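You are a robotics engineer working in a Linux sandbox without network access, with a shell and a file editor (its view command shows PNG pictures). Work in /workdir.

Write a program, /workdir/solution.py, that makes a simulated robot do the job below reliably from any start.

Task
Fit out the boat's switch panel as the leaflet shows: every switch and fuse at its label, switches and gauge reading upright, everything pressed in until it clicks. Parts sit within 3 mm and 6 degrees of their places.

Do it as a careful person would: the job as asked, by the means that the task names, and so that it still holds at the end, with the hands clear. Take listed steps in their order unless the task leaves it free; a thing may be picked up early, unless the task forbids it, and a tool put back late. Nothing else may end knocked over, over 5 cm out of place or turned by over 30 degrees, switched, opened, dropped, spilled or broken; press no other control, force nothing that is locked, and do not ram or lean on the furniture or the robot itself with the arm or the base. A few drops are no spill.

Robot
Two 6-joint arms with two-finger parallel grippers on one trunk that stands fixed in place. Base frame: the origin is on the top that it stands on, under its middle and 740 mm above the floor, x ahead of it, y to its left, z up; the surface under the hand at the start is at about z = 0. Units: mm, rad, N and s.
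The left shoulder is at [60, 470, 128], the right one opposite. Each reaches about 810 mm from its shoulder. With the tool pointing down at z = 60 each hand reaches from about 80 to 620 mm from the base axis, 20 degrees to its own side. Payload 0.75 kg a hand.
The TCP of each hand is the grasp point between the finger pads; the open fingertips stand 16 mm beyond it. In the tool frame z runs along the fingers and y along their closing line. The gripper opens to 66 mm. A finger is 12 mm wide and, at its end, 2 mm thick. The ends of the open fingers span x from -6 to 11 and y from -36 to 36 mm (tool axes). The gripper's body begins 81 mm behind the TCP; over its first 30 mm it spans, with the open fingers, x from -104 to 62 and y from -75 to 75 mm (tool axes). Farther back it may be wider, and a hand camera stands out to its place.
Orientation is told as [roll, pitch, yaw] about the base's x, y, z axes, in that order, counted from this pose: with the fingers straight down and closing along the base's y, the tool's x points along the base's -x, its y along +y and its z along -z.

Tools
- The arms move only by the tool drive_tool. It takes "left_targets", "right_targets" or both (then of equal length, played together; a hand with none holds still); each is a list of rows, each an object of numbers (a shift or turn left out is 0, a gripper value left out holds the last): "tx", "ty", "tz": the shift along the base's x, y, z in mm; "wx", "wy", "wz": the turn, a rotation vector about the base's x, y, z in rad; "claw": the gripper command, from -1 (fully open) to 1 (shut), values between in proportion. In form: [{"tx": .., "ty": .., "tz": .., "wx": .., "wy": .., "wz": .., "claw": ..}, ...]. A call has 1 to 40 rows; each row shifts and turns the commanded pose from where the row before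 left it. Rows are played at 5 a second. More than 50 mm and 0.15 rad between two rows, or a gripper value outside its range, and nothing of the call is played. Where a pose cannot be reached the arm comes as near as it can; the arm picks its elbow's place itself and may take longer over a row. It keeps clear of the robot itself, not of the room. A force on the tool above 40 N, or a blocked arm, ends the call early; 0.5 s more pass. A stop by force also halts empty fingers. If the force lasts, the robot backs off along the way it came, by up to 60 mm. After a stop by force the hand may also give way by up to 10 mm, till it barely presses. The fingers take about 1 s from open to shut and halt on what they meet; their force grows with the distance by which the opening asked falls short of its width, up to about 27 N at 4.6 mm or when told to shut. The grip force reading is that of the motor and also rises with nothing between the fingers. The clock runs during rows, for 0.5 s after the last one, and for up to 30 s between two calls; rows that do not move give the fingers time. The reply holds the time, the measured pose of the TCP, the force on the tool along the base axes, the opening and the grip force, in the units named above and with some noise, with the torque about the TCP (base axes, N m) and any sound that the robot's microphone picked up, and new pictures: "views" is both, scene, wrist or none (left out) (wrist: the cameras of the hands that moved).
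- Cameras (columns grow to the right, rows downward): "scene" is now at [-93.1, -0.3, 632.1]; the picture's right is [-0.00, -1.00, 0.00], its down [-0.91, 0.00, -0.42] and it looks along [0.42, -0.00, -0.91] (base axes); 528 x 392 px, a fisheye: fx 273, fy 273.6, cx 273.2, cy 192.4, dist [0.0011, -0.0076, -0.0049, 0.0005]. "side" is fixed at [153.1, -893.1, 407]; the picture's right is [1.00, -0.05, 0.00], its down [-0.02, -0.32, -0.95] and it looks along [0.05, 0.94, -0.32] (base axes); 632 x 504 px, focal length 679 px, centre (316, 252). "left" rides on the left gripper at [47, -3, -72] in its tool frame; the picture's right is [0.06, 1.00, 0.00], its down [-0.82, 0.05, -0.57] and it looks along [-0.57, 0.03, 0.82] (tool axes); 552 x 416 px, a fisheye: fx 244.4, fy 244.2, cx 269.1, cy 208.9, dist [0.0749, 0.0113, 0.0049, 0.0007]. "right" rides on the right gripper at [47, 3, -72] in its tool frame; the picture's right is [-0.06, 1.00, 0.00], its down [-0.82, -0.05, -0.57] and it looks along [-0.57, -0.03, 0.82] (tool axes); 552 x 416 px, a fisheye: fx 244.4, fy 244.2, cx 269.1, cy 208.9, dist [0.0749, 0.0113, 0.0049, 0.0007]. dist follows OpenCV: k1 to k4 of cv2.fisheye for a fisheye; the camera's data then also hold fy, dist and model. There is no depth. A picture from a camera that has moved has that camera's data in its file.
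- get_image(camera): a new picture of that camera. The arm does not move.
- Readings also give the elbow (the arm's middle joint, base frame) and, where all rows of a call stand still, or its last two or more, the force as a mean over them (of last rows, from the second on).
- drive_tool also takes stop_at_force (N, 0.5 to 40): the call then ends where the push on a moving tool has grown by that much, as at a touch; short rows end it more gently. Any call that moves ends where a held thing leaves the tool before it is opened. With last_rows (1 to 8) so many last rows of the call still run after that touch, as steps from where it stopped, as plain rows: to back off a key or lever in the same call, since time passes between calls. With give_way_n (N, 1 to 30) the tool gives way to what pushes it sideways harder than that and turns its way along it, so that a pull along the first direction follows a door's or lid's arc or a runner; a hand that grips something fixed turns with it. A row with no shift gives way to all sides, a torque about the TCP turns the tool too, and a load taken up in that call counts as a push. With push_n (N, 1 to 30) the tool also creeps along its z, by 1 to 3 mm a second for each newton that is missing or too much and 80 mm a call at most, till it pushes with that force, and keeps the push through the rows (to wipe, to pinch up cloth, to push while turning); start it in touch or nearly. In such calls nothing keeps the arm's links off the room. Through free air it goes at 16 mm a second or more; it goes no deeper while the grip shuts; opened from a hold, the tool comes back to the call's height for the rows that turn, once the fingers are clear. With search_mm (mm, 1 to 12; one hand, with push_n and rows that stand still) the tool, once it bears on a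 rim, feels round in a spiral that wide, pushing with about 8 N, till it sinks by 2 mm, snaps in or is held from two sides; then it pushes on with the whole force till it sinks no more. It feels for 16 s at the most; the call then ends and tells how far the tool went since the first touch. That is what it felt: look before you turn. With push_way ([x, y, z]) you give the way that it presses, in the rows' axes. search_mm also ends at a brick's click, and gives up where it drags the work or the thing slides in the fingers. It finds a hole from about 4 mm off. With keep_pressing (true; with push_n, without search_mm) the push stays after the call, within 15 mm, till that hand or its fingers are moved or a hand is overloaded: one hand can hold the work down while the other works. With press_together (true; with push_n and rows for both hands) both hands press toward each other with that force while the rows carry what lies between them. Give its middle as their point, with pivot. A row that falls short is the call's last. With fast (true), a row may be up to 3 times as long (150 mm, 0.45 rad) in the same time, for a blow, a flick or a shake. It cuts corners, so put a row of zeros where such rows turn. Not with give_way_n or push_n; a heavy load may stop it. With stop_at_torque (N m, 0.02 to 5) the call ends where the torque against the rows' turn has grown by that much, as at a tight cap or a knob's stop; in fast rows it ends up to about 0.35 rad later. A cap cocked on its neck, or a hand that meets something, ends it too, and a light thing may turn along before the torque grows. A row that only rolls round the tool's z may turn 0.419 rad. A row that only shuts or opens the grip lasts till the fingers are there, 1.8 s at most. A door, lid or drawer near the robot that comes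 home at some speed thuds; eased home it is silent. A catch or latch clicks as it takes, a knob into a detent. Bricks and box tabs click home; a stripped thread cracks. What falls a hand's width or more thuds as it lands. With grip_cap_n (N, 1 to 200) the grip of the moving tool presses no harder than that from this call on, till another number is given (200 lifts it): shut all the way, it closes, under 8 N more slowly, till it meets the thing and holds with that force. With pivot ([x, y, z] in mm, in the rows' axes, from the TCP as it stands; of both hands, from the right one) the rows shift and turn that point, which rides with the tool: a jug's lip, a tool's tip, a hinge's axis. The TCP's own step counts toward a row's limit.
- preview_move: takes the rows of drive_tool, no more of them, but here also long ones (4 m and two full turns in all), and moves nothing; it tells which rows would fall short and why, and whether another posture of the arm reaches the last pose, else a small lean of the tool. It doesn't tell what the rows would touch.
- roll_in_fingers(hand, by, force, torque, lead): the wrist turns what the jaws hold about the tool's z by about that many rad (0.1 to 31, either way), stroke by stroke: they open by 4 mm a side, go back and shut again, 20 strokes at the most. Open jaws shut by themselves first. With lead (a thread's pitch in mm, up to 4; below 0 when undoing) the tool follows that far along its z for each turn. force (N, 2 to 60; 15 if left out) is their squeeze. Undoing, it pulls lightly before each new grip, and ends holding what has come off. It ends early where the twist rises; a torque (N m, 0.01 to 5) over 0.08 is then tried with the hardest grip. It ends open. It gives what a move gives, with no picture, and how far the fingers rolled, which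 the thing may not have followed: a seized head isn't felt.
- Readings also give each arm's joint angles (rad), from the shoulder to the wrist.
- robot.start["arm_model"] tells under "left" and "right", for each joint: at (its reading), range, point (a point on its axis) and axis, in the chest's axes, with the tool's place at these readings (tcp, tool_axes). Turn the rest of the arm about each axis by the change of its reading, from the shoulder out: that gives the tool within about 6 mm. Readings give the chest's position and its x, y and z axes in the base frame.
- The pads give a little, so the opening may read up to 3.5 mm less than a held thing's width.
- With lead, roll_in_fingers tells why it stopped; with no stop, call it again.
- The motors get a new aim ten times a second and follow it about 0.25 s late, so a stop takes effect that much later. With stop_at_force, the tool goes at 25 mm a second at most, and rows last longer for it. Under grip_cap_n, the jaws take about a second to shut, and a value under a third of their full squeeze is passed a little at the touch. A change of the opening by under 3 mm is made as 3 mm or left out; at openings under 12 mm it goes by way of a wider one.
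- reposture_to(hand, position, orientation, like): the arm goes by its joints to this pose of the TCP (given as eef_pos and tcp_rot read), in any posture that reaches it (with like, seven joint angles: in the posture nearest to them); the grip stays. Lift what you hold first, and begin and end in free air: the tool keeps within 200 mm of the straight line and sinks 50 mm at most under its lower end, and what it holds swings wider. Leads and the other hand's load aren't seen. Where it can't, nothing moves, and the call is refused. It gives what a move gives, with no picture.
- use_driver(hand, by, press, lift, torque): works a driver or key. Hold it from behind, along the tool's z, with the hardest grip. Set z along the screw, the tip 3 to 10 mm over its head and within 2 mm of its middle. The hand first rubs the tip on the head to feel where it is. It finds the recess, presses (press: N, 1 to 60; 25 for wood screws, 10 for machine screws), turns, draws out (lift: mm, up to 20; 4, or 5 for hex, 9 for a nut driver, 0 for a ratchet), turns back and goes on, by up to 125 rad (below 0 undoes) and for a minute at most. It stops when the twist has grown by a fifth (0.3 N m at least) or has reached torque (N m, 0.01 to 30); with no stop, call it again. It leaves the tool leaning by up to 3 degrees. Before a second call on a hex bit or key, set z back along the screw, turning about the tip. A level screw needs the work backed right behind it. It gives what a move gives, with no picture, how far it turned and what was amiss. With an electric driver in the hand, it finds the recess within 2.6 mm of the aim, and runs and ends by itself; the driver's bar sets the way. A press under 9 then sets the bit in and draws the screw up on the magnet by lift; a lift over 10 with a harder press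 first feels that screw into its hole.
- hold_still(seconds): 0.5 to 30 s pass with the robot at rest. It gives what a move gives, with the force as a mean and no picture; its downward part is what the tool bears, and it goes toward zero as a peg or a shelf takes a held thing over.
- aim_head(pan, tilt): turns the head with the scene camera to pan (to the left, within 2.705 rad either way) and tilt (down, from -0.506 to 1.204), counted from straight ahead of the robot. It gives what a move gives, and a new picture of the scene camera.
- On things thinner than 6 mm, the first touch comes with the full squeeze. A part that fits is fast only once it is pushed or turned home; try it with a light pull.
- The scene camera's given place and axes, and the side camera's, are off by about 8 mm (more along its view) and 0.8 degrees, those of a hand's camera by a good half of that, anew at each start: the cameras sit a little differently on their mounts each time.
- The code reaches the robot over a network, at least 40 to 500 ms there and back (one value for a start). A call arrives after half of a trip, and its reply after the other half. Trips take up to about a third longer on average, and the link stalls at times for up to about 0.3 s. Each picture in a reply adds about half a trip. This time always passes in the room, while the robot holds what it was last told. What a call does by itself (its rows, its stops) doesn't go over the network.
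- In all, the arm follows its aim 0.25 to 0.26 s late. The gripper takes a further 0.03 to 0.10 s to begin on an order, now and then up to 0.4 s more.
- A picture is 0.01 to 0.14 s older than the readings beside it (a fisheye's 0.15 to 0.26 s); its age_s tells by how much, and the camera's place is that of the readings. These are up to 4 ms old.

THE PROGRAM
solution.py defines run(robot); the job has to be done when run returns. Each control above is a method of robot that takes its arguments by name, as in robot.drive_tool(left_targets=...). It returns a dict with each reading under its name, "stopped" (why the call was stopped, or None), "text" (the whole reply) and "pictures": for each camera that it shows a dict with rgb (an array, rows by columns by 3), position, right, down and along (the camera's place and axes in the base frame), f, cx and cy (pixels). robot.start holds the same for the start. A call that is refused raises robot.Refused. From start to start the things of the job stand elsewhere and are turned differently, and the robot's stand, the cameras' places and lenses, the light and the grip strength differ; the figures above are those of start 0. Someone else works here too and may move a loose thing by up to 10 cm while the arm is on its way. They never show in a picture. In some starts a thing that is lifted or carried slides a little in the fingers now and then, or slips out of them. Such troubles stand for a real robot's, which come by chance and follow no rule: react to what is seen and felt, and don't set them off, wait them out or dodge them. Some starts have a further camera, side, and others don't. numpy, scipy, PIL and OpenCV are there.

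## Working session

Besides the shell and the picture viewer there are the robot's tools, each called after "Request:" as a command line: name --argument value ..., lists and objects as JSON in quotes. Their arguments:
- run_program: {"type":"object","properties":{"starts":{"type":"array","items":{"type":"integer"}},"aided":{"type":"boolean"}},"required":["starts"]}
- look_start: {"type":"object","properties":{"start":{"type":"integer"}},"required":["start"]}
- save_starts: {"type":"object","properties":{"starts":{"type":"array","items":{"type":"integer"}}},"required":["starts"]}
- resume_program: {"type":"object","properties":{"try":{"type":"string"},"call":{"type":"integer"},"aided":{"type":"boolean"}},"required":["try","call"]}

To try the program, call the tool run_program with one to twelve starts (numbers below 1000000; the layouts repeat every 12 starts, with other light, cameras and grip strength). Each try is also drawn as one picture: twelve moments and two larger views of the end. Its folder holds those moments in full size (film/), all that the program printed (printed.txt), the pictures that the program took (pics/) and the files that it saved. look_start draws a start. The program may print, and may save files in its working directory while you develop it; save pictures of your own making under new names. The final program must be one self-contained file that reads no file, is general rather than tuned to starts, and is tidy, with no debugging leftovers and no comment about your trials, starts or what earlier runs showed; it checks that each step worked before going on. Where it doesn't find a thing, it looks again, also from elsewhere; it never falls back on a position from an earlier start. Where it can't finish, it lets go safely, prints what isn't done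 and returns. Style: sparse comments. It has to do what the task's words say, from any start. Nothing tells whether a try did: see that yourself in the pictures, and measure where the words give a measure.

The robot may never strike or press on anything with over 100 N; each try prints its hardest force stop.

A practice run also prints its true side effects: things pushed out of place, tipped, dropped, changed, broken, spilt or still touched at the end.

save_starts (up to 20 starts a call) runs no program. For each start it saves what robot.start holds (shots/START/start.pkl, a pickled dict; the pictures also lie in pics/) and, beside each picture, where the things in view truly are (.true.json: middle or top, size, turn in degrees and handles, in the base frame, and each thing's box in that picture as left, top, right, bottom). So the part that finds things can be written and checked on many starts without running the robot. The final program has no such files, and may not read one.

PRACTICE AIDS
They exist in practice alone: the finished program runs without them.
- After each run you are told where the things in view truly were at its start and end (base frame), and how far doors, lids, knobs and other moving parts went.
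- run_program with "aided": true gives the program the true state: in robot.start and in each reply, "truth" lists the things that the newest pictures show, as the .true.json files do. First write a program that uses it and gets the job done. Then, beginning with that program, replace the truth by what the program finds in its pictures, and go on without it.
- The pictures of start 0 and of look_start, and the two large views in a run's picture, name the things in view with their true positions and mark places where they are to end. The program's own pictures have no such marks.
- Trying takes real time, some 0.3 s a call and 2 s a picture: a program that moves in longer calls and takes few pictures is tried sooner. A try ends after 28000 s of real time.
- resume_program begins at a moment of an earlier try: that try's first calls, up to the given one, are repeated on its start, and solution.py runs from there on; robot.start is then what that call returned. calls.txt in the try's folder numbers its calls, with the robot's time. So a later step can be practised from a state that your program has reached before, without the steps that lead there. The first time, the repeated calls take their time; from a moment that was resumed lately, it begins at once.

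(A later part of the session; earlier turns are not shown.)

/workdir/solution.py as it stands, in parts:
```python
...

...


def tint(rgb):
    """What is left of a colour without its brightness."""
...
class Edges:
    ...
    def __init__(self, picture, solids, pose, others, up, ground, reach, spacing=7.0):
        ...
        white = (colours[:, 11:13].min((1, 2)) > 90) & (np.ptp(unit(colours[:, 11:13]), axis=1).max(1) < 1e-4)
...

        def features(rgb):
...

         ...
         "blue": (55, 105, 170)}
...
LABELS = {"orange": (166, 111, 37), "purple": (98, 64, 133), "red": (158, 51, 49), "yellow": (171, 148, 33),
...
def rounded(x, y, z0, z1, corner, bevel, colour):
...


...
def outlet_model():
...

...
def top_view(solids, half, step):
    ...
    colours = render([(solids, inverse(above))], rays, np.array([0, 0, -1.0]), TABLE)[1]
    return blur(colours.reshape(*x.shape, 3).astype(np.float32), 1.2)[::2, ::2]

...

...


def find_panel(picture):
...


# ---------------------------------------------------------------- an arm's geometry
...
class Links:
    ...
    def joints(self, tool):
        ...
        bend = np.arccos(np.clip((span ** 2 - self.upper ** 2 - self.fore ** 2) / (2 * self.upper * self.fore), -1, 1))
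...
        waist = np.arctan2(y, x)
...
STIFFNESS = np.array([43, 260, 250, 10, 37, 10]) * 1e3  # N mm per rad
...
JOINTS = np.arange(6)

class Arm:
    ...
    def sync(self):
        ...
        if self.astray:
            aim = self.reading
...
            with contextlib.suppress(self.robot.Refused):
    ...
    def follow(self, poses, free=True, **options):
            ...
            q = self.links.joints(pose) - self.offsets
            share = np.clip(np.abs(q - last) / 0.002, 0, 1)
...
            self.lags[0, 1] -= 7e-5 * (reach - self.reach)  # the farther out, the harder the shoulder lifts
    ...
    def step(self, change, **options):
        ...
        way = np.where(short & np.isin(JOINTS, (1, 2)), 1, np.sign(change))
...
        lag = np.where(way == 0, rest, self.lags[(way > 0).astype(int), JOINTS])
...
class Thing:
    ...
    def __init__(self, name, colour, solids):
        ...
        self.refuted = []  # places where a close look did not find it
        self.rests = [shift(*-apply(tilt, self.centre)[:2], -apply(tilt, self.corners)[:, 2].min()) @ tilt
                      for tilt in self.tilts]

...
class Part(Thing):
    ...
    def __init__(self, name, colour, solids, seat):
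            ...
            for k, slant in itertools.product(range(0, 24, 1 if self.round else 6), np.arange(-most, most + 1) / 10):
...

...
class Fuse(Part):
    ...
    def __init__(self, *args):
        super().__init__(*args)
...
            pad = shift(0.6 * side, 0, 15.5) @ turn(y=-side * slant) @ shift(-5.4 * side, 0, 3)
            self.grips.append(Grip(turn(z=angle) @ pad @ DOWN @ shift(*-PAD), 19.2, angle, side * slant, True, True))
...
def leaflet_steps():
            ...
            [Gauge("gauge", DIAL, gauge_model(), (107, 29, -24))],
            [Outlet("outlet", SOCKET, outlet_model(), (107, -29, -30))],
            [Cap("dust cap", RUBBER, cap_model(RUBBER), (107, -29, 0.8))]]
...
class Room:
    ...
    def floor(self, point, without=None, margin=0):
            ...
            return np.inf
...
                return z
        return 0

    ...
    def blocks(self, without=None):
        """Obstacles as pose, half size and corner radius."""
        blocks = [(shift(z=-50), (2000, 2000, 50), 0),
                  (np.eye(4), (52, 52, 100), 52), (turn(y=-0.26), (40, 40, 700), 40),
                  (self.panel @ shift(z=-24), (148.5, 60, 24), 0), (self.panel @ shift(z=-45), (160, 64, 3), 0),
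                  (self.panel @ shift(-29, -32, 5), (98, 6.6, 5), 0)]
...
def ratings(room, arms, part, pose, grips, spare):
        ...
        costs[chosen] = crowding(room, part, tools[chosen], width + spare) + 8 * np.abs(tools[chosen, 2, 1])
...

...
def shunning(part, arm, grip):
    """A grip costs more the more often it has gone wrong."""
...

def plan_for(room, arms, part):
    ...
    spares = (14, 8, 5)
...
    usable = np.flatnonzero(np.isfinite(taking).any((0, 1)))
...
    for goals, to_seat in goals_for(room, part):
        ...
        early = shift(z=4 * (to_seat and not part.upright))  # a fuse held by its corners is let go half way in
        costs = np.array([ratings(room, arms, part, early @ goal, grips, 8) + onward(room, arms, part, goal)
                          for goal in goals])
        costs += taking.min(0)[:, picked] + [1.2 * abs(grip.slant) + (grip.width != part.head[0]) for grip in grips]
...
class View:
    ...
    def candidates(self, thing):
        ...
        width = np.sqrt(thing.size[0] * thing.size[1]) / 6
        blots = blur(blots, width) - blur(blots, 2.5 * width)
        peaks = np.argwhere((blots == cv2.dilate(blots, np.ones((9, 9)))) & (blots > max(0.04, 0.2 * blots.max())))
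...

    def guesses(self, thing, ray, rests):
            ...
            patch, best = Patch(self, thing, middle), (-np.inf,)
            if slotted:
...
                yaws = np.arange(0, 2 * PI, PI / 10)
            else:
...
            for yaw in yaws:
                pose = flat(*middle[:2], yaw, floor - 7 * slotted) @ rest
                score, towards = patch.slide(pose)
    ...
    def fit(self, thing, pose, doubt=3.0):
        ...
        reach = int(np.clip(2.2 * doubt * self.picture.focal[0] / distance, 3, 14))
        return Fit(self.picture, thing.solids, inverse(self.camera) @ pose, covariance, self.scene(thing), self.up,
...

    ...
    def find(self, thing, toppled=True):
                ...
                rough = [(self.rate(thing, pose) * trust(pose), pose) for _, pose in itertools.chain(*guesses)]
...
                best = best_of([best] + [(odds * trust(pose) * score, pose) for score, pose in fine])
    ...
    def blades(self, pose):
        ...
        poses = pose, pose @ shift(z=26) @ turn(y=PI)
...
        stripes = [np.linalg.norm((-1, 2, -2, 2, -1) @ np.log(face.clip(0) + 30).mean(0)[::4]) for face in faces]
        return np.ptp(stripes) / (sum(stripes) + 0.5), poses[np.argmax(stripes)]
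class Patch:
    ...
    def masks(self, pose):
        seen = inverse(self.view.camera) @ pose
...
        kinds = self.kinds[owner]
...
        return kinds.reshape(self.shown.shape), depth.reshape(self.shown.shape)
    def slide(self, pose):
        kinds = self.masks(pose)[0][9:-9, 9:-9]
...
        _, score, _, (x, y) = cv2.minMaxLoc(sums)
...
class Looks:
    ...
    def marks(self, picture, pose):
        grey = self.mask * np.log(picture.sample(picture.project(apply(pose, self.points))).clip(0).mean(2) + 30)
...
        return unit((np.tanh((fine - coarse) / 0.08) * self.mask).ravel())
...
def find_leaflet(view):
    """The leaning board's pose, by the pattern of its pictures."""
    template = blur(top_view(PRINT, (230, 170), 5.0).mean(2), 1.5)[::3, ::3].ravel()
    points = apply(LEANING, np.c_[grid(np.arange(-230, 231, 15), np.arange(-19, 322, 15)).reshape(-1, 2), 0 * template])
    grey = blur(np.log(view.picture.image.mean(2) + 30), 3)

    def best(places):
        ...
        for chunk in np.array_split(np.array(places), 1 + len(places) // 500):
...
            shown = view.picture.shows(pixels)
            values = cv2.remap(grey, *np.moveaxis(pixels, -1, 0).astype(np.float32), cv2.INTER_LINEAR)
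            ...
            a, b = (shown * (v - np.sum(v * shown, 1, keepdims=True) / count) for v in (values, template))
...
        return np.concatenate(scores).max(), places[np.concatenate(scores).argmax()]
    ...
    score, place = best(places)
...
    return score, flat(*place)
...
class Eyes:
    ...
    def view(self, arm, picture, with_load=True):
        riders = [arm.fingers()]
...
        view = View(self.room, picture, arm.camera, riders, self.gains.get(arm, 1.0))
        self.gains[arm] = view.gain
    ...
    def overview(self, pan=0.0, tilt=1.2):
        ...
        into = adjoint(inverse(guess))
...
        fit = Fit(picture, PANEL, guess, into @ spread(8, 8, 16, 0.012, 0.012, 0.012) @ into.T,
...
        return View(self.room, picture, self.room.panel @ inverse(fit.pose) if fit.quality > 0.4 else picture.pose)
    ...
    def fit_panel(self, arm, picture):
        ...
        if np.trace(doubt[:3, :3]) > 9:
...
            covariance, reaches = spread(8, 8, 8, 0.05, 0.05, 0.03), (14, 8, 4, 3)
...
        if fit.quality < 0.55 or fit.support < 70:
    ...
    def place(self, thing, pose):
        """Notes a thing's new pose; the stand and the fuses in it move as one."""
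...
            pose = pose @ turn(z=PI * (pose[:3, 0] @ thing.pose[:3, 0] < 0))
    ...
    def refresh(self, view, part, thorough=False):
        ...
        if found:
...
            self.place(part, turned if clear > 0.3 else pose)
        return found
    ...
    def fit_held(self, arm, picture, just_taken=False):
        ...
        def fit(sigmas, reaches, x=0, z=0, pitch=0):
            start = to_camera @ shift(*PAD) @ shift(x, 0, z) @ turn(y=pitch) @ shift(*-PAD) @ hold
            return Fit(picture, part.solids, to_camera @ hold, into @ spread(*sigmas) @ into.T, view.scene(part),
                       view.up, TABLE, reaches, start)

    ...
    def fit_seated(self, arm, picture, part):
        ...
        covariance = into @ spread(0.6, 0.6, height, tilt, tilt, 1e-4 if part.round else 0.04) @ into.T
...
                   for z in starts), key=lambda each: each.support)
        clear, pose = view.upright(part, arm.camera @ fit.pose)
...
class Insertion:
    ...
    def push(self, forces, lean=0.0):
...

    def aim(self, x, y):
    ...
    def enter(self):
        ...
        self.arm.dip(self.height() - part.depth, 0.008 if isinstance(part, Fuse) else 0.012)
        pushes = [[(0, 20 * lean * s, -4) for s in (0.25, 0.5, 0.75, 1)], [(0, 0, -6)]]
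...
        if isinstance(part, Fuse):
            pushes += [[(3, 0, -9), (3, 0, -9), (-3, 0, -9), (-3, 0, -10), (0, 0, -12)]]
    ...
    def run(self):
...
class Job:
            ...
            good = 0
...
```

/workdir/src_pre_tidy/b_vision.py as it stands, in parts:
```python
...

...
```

```bash
cd /workdir && cp -r src src_pre_tidy && cat > p4.py <<'EOF'
from ed import sub
sub('b','''        shaded = ~tinted & (np.linalg.norm(tints, axis=2).min(1) > 0.35) | white  # such edges come and go with the light''',
'''        shaded = ~tinted & (np.linalg.norm(tints, axis=2).min(1) > 0.35) | white  # these come and go with the light''')
sub('b','''            return np.where(tinted[:, None, None], 130 * (tint(rgb) + 0.25 * np.log(rgb + 30).mean(2, keepdims=True)), rgb)''',
'''            hue = 130 * (tint(rgb) + 0.25 * np.log(rgb + 30).mean(2, keepdims=True))
            return np.where(tinted[:, None, None], hue, rgb)''')
sub('c','''    return [box(x, y, z0, z1 - bevel, colour, corner=corner),
            Solid(oblong(x, y, z1 - bevel, corner=corner), oblong(x - 2 * bevel, y - 2 * bevel, z1, corner=corner - bevel), colour)]''',
'''    low, high = oblong(x, y, z1 - bevel, corner=corner), oblong(x - 2 * bevel, y - 2 * bevel, z1, corner=corner - bevel)
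    return [box(x, y, z0, z1 - bevel, colour, corner=corner), Solid(low, high, colour)]''')
sub('c','''    return [disc(28.3, 0, 30, (55, 55, 56)), disc(35.9, 30, 38.7, (55, 55, 56), holes=[disc(21.8, 10, 38.7, (22, 22, 22))])]''',
'''    return [disc(28.3, 0, 30, SOCKET), disc(35.9, 30, 38.7, SOCKET, holes=[disc(21.8, 10, 38.7, (22, 22, 22))])]''')
sub('c','''DIAL, RUBBER = (218, 219, 216), (126, 40, 36)''','''DIAL, SOCKET, RUBBER = (218, 219, 216), (55, 55, 56), (126, 40, 36)''')
sub('f','''Outlet("outlet", (55, 55, 56),''','''Outlet("outlet", SOCKET,''')
sub('d','''        lean = np.arctan2(np.hypot(x, y), z) - np.arctan2(self.fore * np.sin(bend), self.upper + self.fore * np.cos(bend))''',
'''        inner = np.arctan2(self.fore * np.sin(bend), self.upper + self.fore * np.cos(bend))
        lean = np.arctan2(np.hypot(x, y), z) - inner''')
sub('e','''            aim, position, orientation = self.reading, self.reply[self.hand + "_eef_pos"], self.reply[self.hand + "_tcp_rot"]''',
'''            aim = self.reading
            position, orientation = self.reply[self.hand + "_eef_pos"], self.reply[self.hand + "_tcp_rot"]''')
sub('e','''            share, reach = np.clip(np.abs(q - last) / 0.002, 0, 1), np.linalg.norm((pose[:3, 3] - self.links.shoulder)[:2])''',
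'''            share = np.clip(np.abs(q - last) / 0.002, 0, 1)
            reach = np.linalg.norm((pose[:3, 3] - self.links.shoulder)[:2])''')
sub('e','''        run_up = short * way * np.array([0.005, 0.006, 0.006, 0.009, 0.009, 0.009]) + short * (way != np.sign(change)) * -change''',
'''        run_up = short * (way * RUN_UP - (way != np.sign(change)) * change)''')
sub('e','''JOINTS = np.arange(6)''','''RUN_UP = np.array([5, 6, 6, 9, 9, 9]) * 1e-3  # rad
JOINTS = np.arange(6)''')
sub('f','''        self.rests = [shift(*-apply(tilt, self.centre)[:2], -apply(tilt, self.corners)[:, 2].min()) @ tilt for tilt in self.tilts]''',
'''        self.rests = [shift(*-apply(tilt, self.centre)[:2], -apply(tilt, self.corners)[:, 2].min()) @ tilt
                      for tilt in self.tilts]''')
sub('f','''                pad = shift(z=tip + way * (5.3 * abs(np.sin(slant)) + 3 * np.cos(slant))) @ turn(y=PI * (way < 0) - slant)
                self.grips.append(Grip(turn(z=k * PI / 12) @ pad @ DOWN @ shift(*-PAD), widths[k % 12 > 0], k * PI / 12,
                                       slant, way > 0))''',
'''                height = tip + way * (5.3 * abs(np.sin(slant)) + 3 * np.cos(slant))
                pad = turn(z=k * PI / 12) @ shift(z=height) @ turn(y=PI * (way < 0) - slant)
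                self.grips.append(Grip(pad @ DOWN @ shift(*-PAD), widths[k % 12 > 0], k * PI / 12, slant, way > 0))''')
sub('f','''        for angle, side, slant in itertools.product((PI / 2, -PI / 2), (1, -1), (0.6, 0.7, 0.8, 0.9, 1.2, 1.5)):
''','''        # One that lies flat is taken by its ends, with the corners of the fingertips.
        for angle, side, slant in itertools.product((PI / 2, -PI / 2), (1, -1), (0.6, 0.7, 0.8, 0.9, 1.2, 1.5)):
''')
sub('f','''        tops = [(self.panel, (146, 60), PLATE_Z)] + [(self.stand.pose, (90, 25), 14)] * (self.stand in self.loose(without))
        return max([z for pose, half, z in tops if np.all(np.abs(apply(inverse(pose), point)[:2]) - half < margin)], default=0)''',
'''        stand = self.stand.pose if self.stand is not without else None
        for pose, half, z in ((self.panel, (146, 60), PLATE_Z), (stand, (90, 25), 14)):
            if pose is not None and np.all(np.abs(apply(inverse(pose), point)[:2]) - half < margin):
                return z
        return 0''')
sub('f','''        blocks = [(shift(z=-50), (2000, 2000, 50), 0), (np.eye(4), (52, 52, 100), 52), (turn(y=-0.26), (40, 40, 700), 40),
''','''        blocks = [(shift(z=-50), (2000, 2000, 50), 0),
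                  (np.eye(4), (52, 52, 100), 52), (turn(y=-0.26), (40, 40, 700), 40),
''')
sub('g','''    return np.array([[cost + strain(arm, tool) if cost < np.inf else cost for cost, tool in zip(costs, tools)] for arm in arms])''',
'''    return costs + [[strain(arm, tool) if cost < np.inf else 0 for cost, tool in zip(costs, tools)] for arm in arms]''')
sub('g','''    alike = [plan.arm is arm and np.trace(plan.grip.pose[:3, :3].T @ grip.pose[:3, :3]) > 2.94 for plan in part.failures]
    return max(0, sum(alike) - 1)''','''    failed = [plan.grip for plan in part.failures if plan.arm is arm]
    return max(0, sum(np.trace(each.pose[:3, :3].T @ grip.pose[:3, :3]) > 2.94 for each in failed) - 1)''')
sub('g','''    taking = np.array([ratings(room, arms, part, part.pose, part.grips, spare) + 0.08 * (14 - spare) for spare in spares])
    usable = [k for k in np.flatnonzero(np.isfinite(taking).any((0, 1))) if not (part.upright and part.grips[k].by_corner)]''',
'''    taking = np.array([ratings(room, arms, part, part.pose, part.grips, each) + 0.08 * (14 - each) for each in spares])
    usable = np.flatnonzero(np.isfinite(taking).any((0, 1)))
    usable = [k for k in usable if not (part.upright and part.grips[k].by_corner)]''')
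sub('g','''        costs = np.array([ratings(room, arms, part, early @ goal, grips, 8) + onward(room, arms, part, goal) for goal in goals])''',
'''        costs = np.array([ratings(room, arms, part, early @ goal, grips, 8) + onward(room, arms, part, goal)
                          for goal in goals])''')
sub('h','''        return [unit(apply(inverse(self.camera), points[i, j])) for i, j in sorted(peaks, key=lambda p: -blots[tuple(p)])]''',
'''        peaks = sorted(map(tuple, peaks), key=lambda peak: -blots[peak])
        return [unit(apply(inverse(self.camera), points[peak])) for peak in peaks]''')
sub('h','''            yaws = np.arange(0, 2 * PI, PI / 10) if abs(rest[2, 2]) < 0.9 else [0] if thing.round else np.arange(0, PI, PI / 16)
            for yaw in [yaw_of(self.room.stand.pose) + PI / 2] if slotted else yaws:
''','''            if slotted:
                yaws = [yaw_of(self.room.stand.pose) + PI / 2]
            elif abs(rest[2, 2]) < 0.9:
                yaws = np.arange(0, 2 * PI, PI / 10)
            else:
                yaws = [0] if thing.round else np.arange(0, PI, PI / 16)
            for yaw in yaws:
''')
sub('h','''        return Fit(self.picture, thing.solids, inverse(self.camera) @ pose, covariance, self.scene(thing), self.up, TABLE,
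                   (reach, reach // 4 + 2, 3))''','''        return Fit(self.picture, thing.solids, inverse(self.camera) @ pose, covariance, self.scene(thing), self.up,
                   TABLE, (reach, reach // 4 + 2, 3))''')
sub('h','''                fine = [self.refine(thing, pose) for score, pose in sorted(rough, key=lambda each: -each[0])[:3] if score > 0.1]''',
'''                rough.sort(key=lambda each: -each[0])
                fine = [self.refine(thing, pose) for score, pose in rough[:3] if score > 0.1]''')
sub('h','''        faces = [plan_view(self.picture, self.camera, each @ shift(z=2.2) @ turn(x=PI / 2), (9.4, 1.2), 1.175)[0] for each in poses]
''','''        tips = shift(z=2.2) @ turn(x=PI / 2)
        faces = [plan_view(self.picture, self.camera, each @ tips, (9.4, 1.2), 1.175)[0] for each in poses]
''')
sub('h','''        depth, colour, owner = render([([solid], seen) for solid in self.thing.solids], self.rays.reshape(-1, 3), self.view.up, TABLE)
        kinds = self.kinds[owner]
        kinds[(kinds == 0) & (min(self.thing.colour) > 200) & (colour.min(1) < 170)] = 2  # white in the shade tells nothing''',
'''        solids = [([solid], seen) for solid in self.thing.solids]
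        depth, colour, owner = render(solids, self.rays.reshape(-1, 3), self.view.up, TABLE)
        kinds = self.kinds[owner]
        if min(self.thing.colour) > 200:  # white in the shade tells nothing
            kinds[(kinds == 0) & (colour.min(1) < 170)] = 2''')
sub('h','''        sums = sum(cv2.matchTemplate(sign, (kinds == k).astype(np.float32), cv2.TM_CCORR) for k, sign in enumerate(self.signs))''',
'''        sums = sum(cv2.matchTemplate(sign, np.float32(kinds == k), cv2.TM_CCORR) for k, sign in enumerate(self.signs))''')
sub('h','''        fine, coarse = (cv2.GaussianBlur(grey, (0, 0), s) / (cv2.GaussianBlur(self.mask, (0, 0), s) + 1e-6) for s in (1, 4))''',
'''        fine, coarse = (blur(grey, sigma) / (blur(self.mask, sigma) + 1e-6) for sigma in (1, 4))''')
sub('h','''cv2.GaussianBlur(blots, (0, 0), width) - cv2.GaussianBlur(blots, (0, 0), 2.5 * width)''','''blur(blots, width) - blur(blots, 2.5 * width)''')
sub('h','''cv2.GaussianBlur(top_view(PRINT, (230, 170), 5.0).mean(2), (0, 0), 1.5)''','''blur(top_view(PRINT, (230, 170), 5.0).mean(2), 1.5)''')
sub('h','''cv2.GaussianBlur(np.log(view.picture.image.mean(2) + 30), (0, 0), 3)''','''blur(np.log(view.picture.image.mean(2) + 30), 3)''')
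sub('c','''cv2.GaussianBlur(colours.reshape(*x.shape, 3).astype(np.float32), (0, 0), 1.2)''','''blur(colours.reshape(*x.shape, 3).astype(np.float32), 1.2)''')
sub('b','''def tint(rgb):''','''def blur(image, sigma):
    return cv2.GaussianBlur(image, (0, 0), sigma)


def tint(rgb):''')
sub('h','''            x, y, yaw = chunk.T[..., None]
            pixels = view.pixel(np.stack([x + np.cos(yaw) * points[:, 0] - np.sin(yaw) * points[:, 1],
                                          y + np.sin(yaw) * points[:, 0] + np.cos(yaw) * points[:, 1], 0 * x + points[:, 2]], -1))
''','''            pixels = view.pixel(np.array([apply(flat(*place), points) for place in chunk]))
''')
sub('h','''            scores.append(np.sum(a * b, 1) / np.sqrt(np.sum(a * a + 1e-3, 1) * np.sum(b * b, 1) + 1e-6) * np.sqrt(shown.mean(1)))''',
'''            sizes = np.sum(a * a + 1e-3, 1) * np.sum(b * b, 1) + 1e-6
            scores.append(np.sum(a * b, 1) * np.sqrt(shown.mean(1) / sizes))''')
sub('h','''    score, place = best([np.add(place, d) for d in itertools.product(range(-15, 16, 5), range(-15, 16, 5), np.arange(-0.1, 0.11, 0.025))])''',
'''    nudges = itertools.product(range(-15, 16, 5), range(-15, 16, 5), np.arange(-0.1, 0.11, 0.025))
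    score, place = best([np.add(place, nudge) for nudge in nudges])''')
sub('i','''        riders = [arm.fingers()] + ([(arm.part.solids, inverse(arm.mount) @ arm.hold)] if arm.part and with_load else [])
''','''        riders = [arm.fingers()]
        if arm.part and with_load:
            riders.append((arm.part.solids, inverse(arm.mount) @ arm.hold))
''')
sub('i','''        start = match_from_above(picture, picture.pose, PANEL, (156, 66), self.room.panel, 36, np.radians(np.arange(-3, 3.1)), 1.5)[1]
        fit = Fit(picture, PANEL, guess, into @ spread(8, 8, 16, 0.012, 0.012, 0.012) @ into.T, self.room.scene(picture.pose)[1:],
                  start=inverse(picture.pose) @ start)''','''        start = match_panel(picture, picture.pose, self.room.panel, 36, np.arange(-3, 3.1), 1.5)[1]
        fit = Fit(picture, PANEL, guess, into @ spread(8, 8, 16, 0.012, 0.012, 0.012) @ into.T,
                  self.room.scene(picture.pose)[1:], start=inverse(picture.pose) @ start)''')
sub('i','''            guess = match_from_above(picture, arm.camera, PANEL, (156, 66), guess, 40, np.radians(np.arange(-9, 9.1, 1.5)), 2.0, view.riders)[1]''',
'''            guess = match_panel(picture, arm.camera, guess, 40, np.arange(-9, 9.1, 1.5), 2.0, view.riders)[1]''')
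sub('c','''def find_panel(picture):
    args = picture, picture.pose, PANEL, (156, 66)
    score, pose = match_from_above(*args, shift(200, 0, PLATE_Z), 330, np.radians(np.arange(0, 360, 5)), 3.0)
    score, pose = match_from_above(*args, pose, 12, np.radians(np.arange(-4, 4.1, 1)), 1.5)
    return score, pose''','''def match_panel(picture, camera, around, reach, degrees, step, hidden=()):
    return match_from_above(picture, camera, PANEL, (156, 66), around, reach, np.radians(degrees), step, hidden)


def find_panel(picture):
    rough = match_panel(picture, picture.pose, shift(200, 0, PLATE_Z), 330, np.arange(0, 360, 5), 3.0)[1]
    return match_panel(picture, picture.pose, rough, 12, np.arange(-4, 4.1), 1.5)''')
sub('i','''        fit = Fit(picture, PANEL, inverse(arm.camera) @ guess, covariance, view.scene()[1:], ground=TABLE, reaches=reaches)''',
'''        fit = Fit(picture, PANEL, inverse(arm.camera) @ guess, covariance, view.scene()[1:], None, TABLE, reaches)''')
sub('i','''        stand = self.room.stand
        group = [stand] + [part for part in self.room.loose() if isinstance(part, Fuse) and self.room.slotted(part.pose)]
        if thing in group and thing.pose is not None and pose is not None and (thing is stand or self.room.slotted(pose)):''',
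'''        stand, slotted = self.room.stand, self.room.slotted
        group = [each for each in self.room.loose() if each is stand or isinstance(each, Fuse) and slotted(each.pose)]
        if thing in group and (thing is stand or slotted(pose)):''')
sub('i','''            clear, turned = view.blades(pose) if isinstance(part, Fuse) and pose[2, 2] < 0.5 else view.upright(part, pose)
''','''            fallen = isinstance(part, Fuse) and abs(pose[2, 2]) < 0.5
            clear, turned = view.blades(pose) if fallen else view.upright(part, pose)
''')
sub('i','''            return Fit(picture, part.solids, to_camera @ hold, into @ spread(*sigmas) @ into.T, view.scene(part), view.up,
                       TABLE, reaches, start)''','''            return Fit(picture, part.solids, to_camera @ hold, into @ spread(*sigmas) @ into.T, view.scene(part),
                       view.up, TABLE, reaches, start)''')
sub('i','''        seat = min((panel @ seat for seat in part.seats()), key=lambda seat: np.linalg.norm(between(seat, part.pose)[3:]))
        guess = inverse(arm.camera) @ seat
        fit = max((Fit(picture, part.solids, guess, covariance, view.scene(part), view.up, TABLE, start=guess @ shift(z=z))
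                   for z in starts), key=lambda each: each.support)''','''        seat = panel @ min(part.seats(), key=lambda each: np.linalg.norm(between(panel @ each, part.pose)[3:]))
        guess, others = inverse(arm.camera) @ seat, view.scene(part)
        fit = max((Fit(picture, part.solids, guess, covariance, others, view.up, TABLE, start=guess @ shift(z=z))
                   for z in starts), key=lambda each: each.support)''')
sub('j','''        self.arm.bear(self.tool(self.height(), lean), self.arm.hold[:3, 3], np.array(forces) @ self.seat[:3, :3].T, rest=2)
        self.state("push %s" % np.array(forces)[-1])  #D''','''        in_base = np.array(forces) @ self.seat[:3, :3].T
        self.arm.bear(self.tool(self.height(), lean), self.arm.hold[:3, 3], in_base, rest=2)
        self.state("push %s" % np.array(forces)[-1])  #D''')
sub('j','''        pushes = [[(0, 20 * lean * s, -4) for s in (0.25, 0.5, 0.75, 1)], [(0, 0, -6)]] + [[(0, 0, -8)]] * (part.depth < 10)
''','''        pushes = [[(0, 20 * lean * s, -4) for s in (0.25, 0.5, 0.75, 1)], [(0, 0, -6)]]
        if part.depth < 10:
            pushes += [[(0, 0, -8)]]
''')
sub('j','''            height = max(self.height(), 2)
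            arm.follow([self.tool(height + s * (2 - height), part.lean * max(0, 1 - 2 * s)) for s in np.linspace(0.1, 1, 8)], free=False)''',
'''            height, shares = max(self.height(), 2), np.linspace(0.1, 1, 8)
            way = [self.tool(height + s * (2 - height), part.lean * max(0, 1 - 2 * s)) for s in shares]
            arm.follow(way, free=False)''')
sub('j','''        views = ((0, 190, 140, -1.57, 0, -0.3), (-50, 110, 115, -0.4, 0.15, -0.2), (30, 80, 125, -2.4, -0.15, 0),
                 (-20, 20, 120, 0, 0, 0.1), (0, 90, 115, -1.5, 0, 0.1), (0, 130, 150, -0.8, 0, 0), (-30, 60, 140, -2, 0, -0.1))
''','''        views = ((0, 190, 140, -1.57, 0, -0.3), (-50, 110, 115, -0.4, 0.15, -0.2), (30, 80, 125, -2.4, -0.15, 0),
                 (-20, 20, 120, 0, 0, 0.1), (0, 90, 115, -1.5, 0, 0.1), (0, 130, 150, -0.8, 0, 0),
                 (-30, 60, 140, -2, 0, -0.1))
''')
sub('j','''                pose = shift(*self.room.panel[:2, 3]) @ flat(x, arm.side * y, arm.side * yaw, z) @ turn(roll, pitch) @ DOWN
''','''                above = shift(*self.room.panel[:2, 3]) @ flat(x, arm.side * y, arm.side * yaw, z)
                pose = above @ turn(roll, pitch) @ DOWN
''')
sub('j','''                eyes.search(view, [each for each in room.parts if each.pose is None] if fuse and not toppled else [part], toppled)
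''','''                unseen = [each for each in room.parts if each.pose is None]
                eyes.search(view, [part] if toppled else unseen, toppled)
''')
sub('j','''            if crowding(self.room, part, tool[None], arm.opening + 8)[0] + strain(arm, tool) < np.inf and arm.reaches(tool):
''','''            cost = crowding(self.room, part, tool[None], arm.opening + 8)[0] + strain(arm, tool)
            if cost < np.inf and arm.reaches(tool):
''')
sub('j','''        room, eyes, fuse, places = self.room, self.eyes, isinstance(part, Fuse), []
        if fuse and room.stand.pose is not None:''','''        room, eyes, places = self.room, self.eyes, []
        if isinstance(part, Fuse) and room.stand.pose is not None:''')
EOF
python3 p4.py && ./build.sh final && awk 'length>120' solution.py; python3 -m pyflakes solution.py 2>&1 | head; python3 - <<'EOF'
import ast,re
s=open('/workdir/solution.py').read()
t=ast.parse(s)
names=[n.name for n in ast.walk(t) if isinstance(n,(ast.FunctionDef,ast.ClassDef))]+[x.id for n in t.body if isinstance(n,ast.Assign) for x in ast.walk(n.targets[0]) if isinstance(x,ast.Name)]
print([n for n in names if len(re.findall(r'\b'+n+r'\b',s))<2])
attrs=set(re.findall(r'self\.(\w+)',s))
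print([a for a in attrs if len(re.findall(r'\.'+a+r'\b',s))<2])
EOF
grep -n "self.edges, self.error\|\.covariance\b\|\.error\b" solution.py
```

```text
1901 solution.py
python3.13: No module named pyflakes
['tilt_of']
['candidates', 'take', 'look', 'press', 'look_for', 'body', 'error', 'enter', 'blocks', 'put_aside', 'force', 'tilts', 'guesses']
334:        self.edges, self.error, self.weight = edges, error, weight
337:        self.covariance = np.linalg.inv(self.information + prior)
751:        self.state, self.covariance = np.zeros(len(self.prior)), np.linalg.inv(self.prior)
765:        return slopes @ self.covariance @ slopes.T
781:            self.covariance = np.linalg.inv(normal)
782:            self.state += self.covariance @ pull
```

```bash
cd /workdir && cat > p5.py <<'EOF'
from ed import sub
sub('a','''def tilt_of(m):
    return np.arccos(np.clip(m[2, 2], -1, 1))


''','''def tilt_of(m):  #D
    return np.arccos(np.clip(m[2, 2], -1, 1))  #D
#D
#D
''')
sub('b','''        self.edges, self.error, self.weight = edges, error, weight
''','''        self.edges, self.error, self.weight = edges, error, weight  #D
''')
sub('b','''        self.covariance = np.linalg.inv(self.information + prior)
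''','')
sub('e','''reply[self.hand + "_ft_force"]))
''','''reply[self.hand + "_ft_force"]))  #D
''')
sub('f','''        offsets = np.array([vector_of(inverse(self.panel @ seat) @ pose) for seat in part.seats()])
        spin = 0.15 if part.round and not part.marked else 0.08
        return np.any(np.all(np.abs(offsets) < (2, 2, 7, 0.15, 0.15, spin), 1))''','''        limits = 2, 2, 7, 0.15, 0.15, 0.15 if part.round and not part.marked else 0.08
        return any(np.all(np.abs(vector_of(inverse(self.panel @ seat) @ pose)) < limits) for seat in part.seats())''')
sub('f','''    def block(self):''','''    def seats(self):
        """The poses on the panel that count as its place."""
        return []

    def block(self):''')
sub('f','''    def seats(self):
        """The poses on the panel that count as its place."""
        return [self.seat @''','''    def seats(self):
        return [self.seat @''')
EOF
python3 p5.py && ./build.sh && cat d1.py | head -30; export OMP_NUM_THREADS=1; time python3 d1.py 0 4 6 2>&1 | tail -12 | cut -c1-250
```

```text
1966 solution.py
from dev import *
from p1 import truths,tname
import time
for s in map(int,sys.argv[1:]):
    S=pickle.load(open(f'shots/{s}/start.pkl','rb')); T=truths(s); room=Room([(60,470,128),(60,-470,128)]); pic=Picture(S['pictures']['scene']); t0=time.time()
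    room.panel=find_panel(pic)[1]; f=Fit(pic,PANEL,inverse(pic.pose)@room.panel,spread(15,15,15,.015,.015,.015)); v=View(room,pic,room.panel@inverse(f.pose))
    sc,L=find_leaflet(v); t=T.get('switch panel leaflet'); o=['leaf %.2f'%sc+(str(np.round(vector_of(inverse(flat(*t['centre'][:2],np.radians(t['yaw']))@shift(y=-96.5))@L)*DEG)[[0,1,5]]) if t else str(L[:2,3].round()))]; room.leaflet=L
    for p in [room.stand]+room.parts[:5]+room.parts[10:]+room.parts[5:10]:
        q,X=v.find(p); t=T.get(tname(p))
        if X is None or t is None: o.append(p.name[:3]+' none'); continue
        e=np.linalg.norm(apply(X,p.centre)-t['centre']); dy=abs(wrap(np.degrees(yaw_of(X))-t['yaw'],180))*(not p.round)
        o.append('%s %.2f%s'%(p.name[:3],q,'(%d,%d,%d)'%(e,dy,np.degrees(tilt_of(X))) if e>14 or dy>12 or abs(np.degrees(tilt_of(X))-t['tilt'])>15 else ''))
        if q>.45 and 'fuse' not in p.name[-4:]: p.pose=X
    print(s,'%.0fs'%(time.time()-t0),' '.join(o),flush=True)
Traceback (most recent call last):
  File "/workdir/d1.py", line 2, in <module>
    from p1 import truths,tname
  File "/workdir/p1.py", line 2, in <module>
    sub('f','''    def floor(self, point, without=None):''','''    def floor(self, point, without=None, margin=0):''')
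    ~~~^^^^^^^^^^^^^^^^^^^^^^^^^^^^^^^^^^^^^^^^^^^^^^^^^^^^^^^^^^^^^^^^^^^^^^^^^^^^^^^^^^^^^^^^^^^^^^^^^^^^^^^^^^^^^^^
  File "/workdir/ed.py", line 4, in sub
    s=open(f).read(); assert s.count(a)==1,(f,s.count(a),a); open(f,'w').write(s.replace(a,b))
                             ^^^^^^^^^^^^^
AssertionError: ('/workdir/src/f_parts.py', 0, '    def floor(self, point, without=None):')
real	0m0.875s
user	0m0.322s
sys	0m0.088s
```

```bash
cd /workdir && mkdir -p patches && mv p1.py p2.py p3.py p4.py p5.py patches/; grep -l "from p[1-5] import" *.py; ls shots/0 shots/0/pics; head -c 700 shots/0/pics/*scene.true.json; grep -h "from p[1-5] import" *.py | sort | uniq -c
```

```text
d1.py
d2.py
e2.py
e5.py
g6.py
shots/0:
pics
start.pkl

shots/0/pics:
000_left.json
000_left.png
000_left.true.json
000_right.json
000_right.png
000_right.true.json
000_scene.json
000_scene.png
000_scene.true.json
000_side.json
000_side.png
000_side.true.json
{"time_s": 0.0, "things": [{"name": "red rocker switch", "centre": [89.0, 114.0, 18.0], "size": [24.0, 44.0, 35.0], "yaw": -53.0, "tilt": 0, "foot_top_z": [0.0, 35.0], "box": [217, 219, 233, 239]}, {"name": "white rocker switch", "centre": [100.0, 169.0, 18.0], "size": [24.0, 44.0, 35.0], "yaw": -85.0, "tilt": 0, "foot_top_z": [0.0, 35.0], "box": [198, 214, 210, 233]}, {"name": "blue rocker switch", "centre": [118.0, 238.0, 18.0], "size": [24.0, 44.0, 35.0], "yaw": -56.0, "tilt": 0, "foot_top_z": [0.0, 35.0], "box": [171, 207, 188, 228]}, {"name": "green rocker switch", "centre": [321.0, 84.0, 18.0], "size": [24.0, 44.0, 35.0], "yaw": -105.0, "tilt": 0, "foot_top_z": [0.0, 35.0], "box": [234      2 from p1 import R
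      1 from p1 import truths
      2 from p1 import truths,tname
```

```bash
cd /workdir && cat > p1.py <<'EOF'
import json
def truths(s): return {t['name']:t for t in json.load(open(f'/workdir/shots/{s}/pics/000_scene.true.json'))['things']}
def tname(p): return {'gauge':'volt gauge','outlet':'power outlet','dust cap':'rubber dust cap'}.get(p.name,p.name.replace(' switch',' rocker switch'))
EOF
export OMP_NUM_THREADS=1; (python3 d1.py 0 1 2 3 4 5 > v/o1.txt 2>&1 &  python3 d1.py 6 7 8 9 10 11 > v/o2.txt 2>&1; wait); cat v/o1.txt v/o2.txt | cut -c1-260
```

```text
0 8s leaf 0.59[ 1.  9. -3.] fus 0.62 red 0.77 whi 0.83 blu 0.81 gre 0.72 yel 0.78 gau 0.90 out 0.82 dus 0.75 ora 0.52 pur 0.21 red 0.09 yel 0.53 blu 0.23(9,41,179)
1 8s leaf 0.56[ 1. 16. -0.] fus 0.57 red 0.76 whi 0.79 blu 0.80 gre 0.72 yel 0.81 gau 0.94 out 0.84 dus 0.84 ora 0.55 pur none red 0.08 yel 0.52 blu 0.21(13,22,179)
2 8s leaf 0.54[-14.  -3.  -1.] fus 0.56 red 0.76 whi 0.81 blu 0.82 gre 0.70 yel 0.77 gau 0.93 out 0.84 dus 0.73 ora 0.49 pur 0.18 red 0.08(8,33,179) yel 0.30(8,40,179) blu 0.22(8,1,179)
3 7s leaf 0.61[-7. -9. -1.] fus 0.61 red 0.78 whi 0.82 blu 0.83 gre 0.79 yel 0.79 gau 0.93 out 0.83 dus 0.83 ora 0.68 pur 0.28(11,35,179) red 0.19 yel 0.68 blu 0.38(11,86,179)
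4 8s leaf 0.59[-5. 11. -0.] fus 0.50(15,0,0) red 0.79 whi 0.78 blu 0.75 gre 0.76 yel 0.80 gau 0.92(15,0,0) out 0.73(18,0,83) dus 0.90(17,0,0) ora 0.62(16,0,0) pur 0.19(17,0,0) red 0.15(16,36,179) yel 0.48(15,0,0) blu 0.41(15,0,0)
5 7s leaf 0.70[-0. -7. -1.] fus 0.65 red 0.76 whi 0.78 blu 0.84 gre 0.78 yel 0.74 gau 0.93 out 0.89 dus 0.86 ora 0.60 pur 0.21(7,35,179) red 0.22 yel 0.50(7,11,179) blu 0.24(7,7,179)
6 10s leaf 0.54[-73. -35.] fus 0.57 red 0.77 whi 0.79(15,3,0) blu 0.82(17,2,0) gre 0.72 yel 0.71 gau 0.95 out 0.82 dus 0.86 ora 0.35 pur 0.11(9,8,90) red none yel 0.29 blu 0.18(6,11,179)
7 8s leaf 0.84[-18.  10.  -0.] fus 0.61(18,0,0) red 0.79 whi 0.87 blu 0.83(15,0,0) gre 0.72(16,0,0) yel 0.80 gau 0.93(17,0,0) out 0.87(19,0,0) dus 0.86(21,0,0) ora 0.56(18,1,0) pur 0.28(20,75,179) red 0.20(18,0,0) yel 0.61(18,1,0) blu 0.42(18,0,0)
8 7s leaf 0.65[ 6. -0. -0.] fus 0.56 red 0.81 whi 0.81 blu 0.86 gre 0.76 yel 0.79 gau 0.92 out 0.92 dus 0.90 ora 0.64 pur 0.18(8,8,90) red 0.25 yel 0.78 blu 0.33
9 8s leaf 0.52[-113.  -15.] fus 0.59 red 0.73 whi 0.86 blu 0.82 gre 0.66 yel 0.74 gau 0.94 out 0.87 dus 0.88 ora 0.56 pur 0.31(8,10,179) red none yel 0.46(10,6,179) blu 0.53
10 7s leaf 0.83[ 7.  0. -1.] fus 0.65 red 0.78 whi 0.86 blu 0.77 gre 0.70 yel 0.78 gau 0.92 out 0.88 dus 0.86 ora 0.67 pur 0.37 red none yel 0.63 blu 0.42
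11 7s leaf 0.62[ 6.  7. -2.] fus 0.58 red 0.74 whi 0.88 blu 0.80(14,1,0) gre 0.62 yel 0.73(14,4,0) gau 0.93 out 0.81(14,0,0) dus 0.76(14,0,0) ora 0.57(15,0,0) pur 0.09(14,0,0) red 0.08(475,85,89) yel 0.67 blu 0.35(14,0,0)
```

```bash
cd /workdir && ./build.sh final && grep -c "log(\|keep(\|DEG\|#D" solution.py; cp solution.py cand_036.py; python3 -c "import solution"
```

```text
1896 solution.py
9
```

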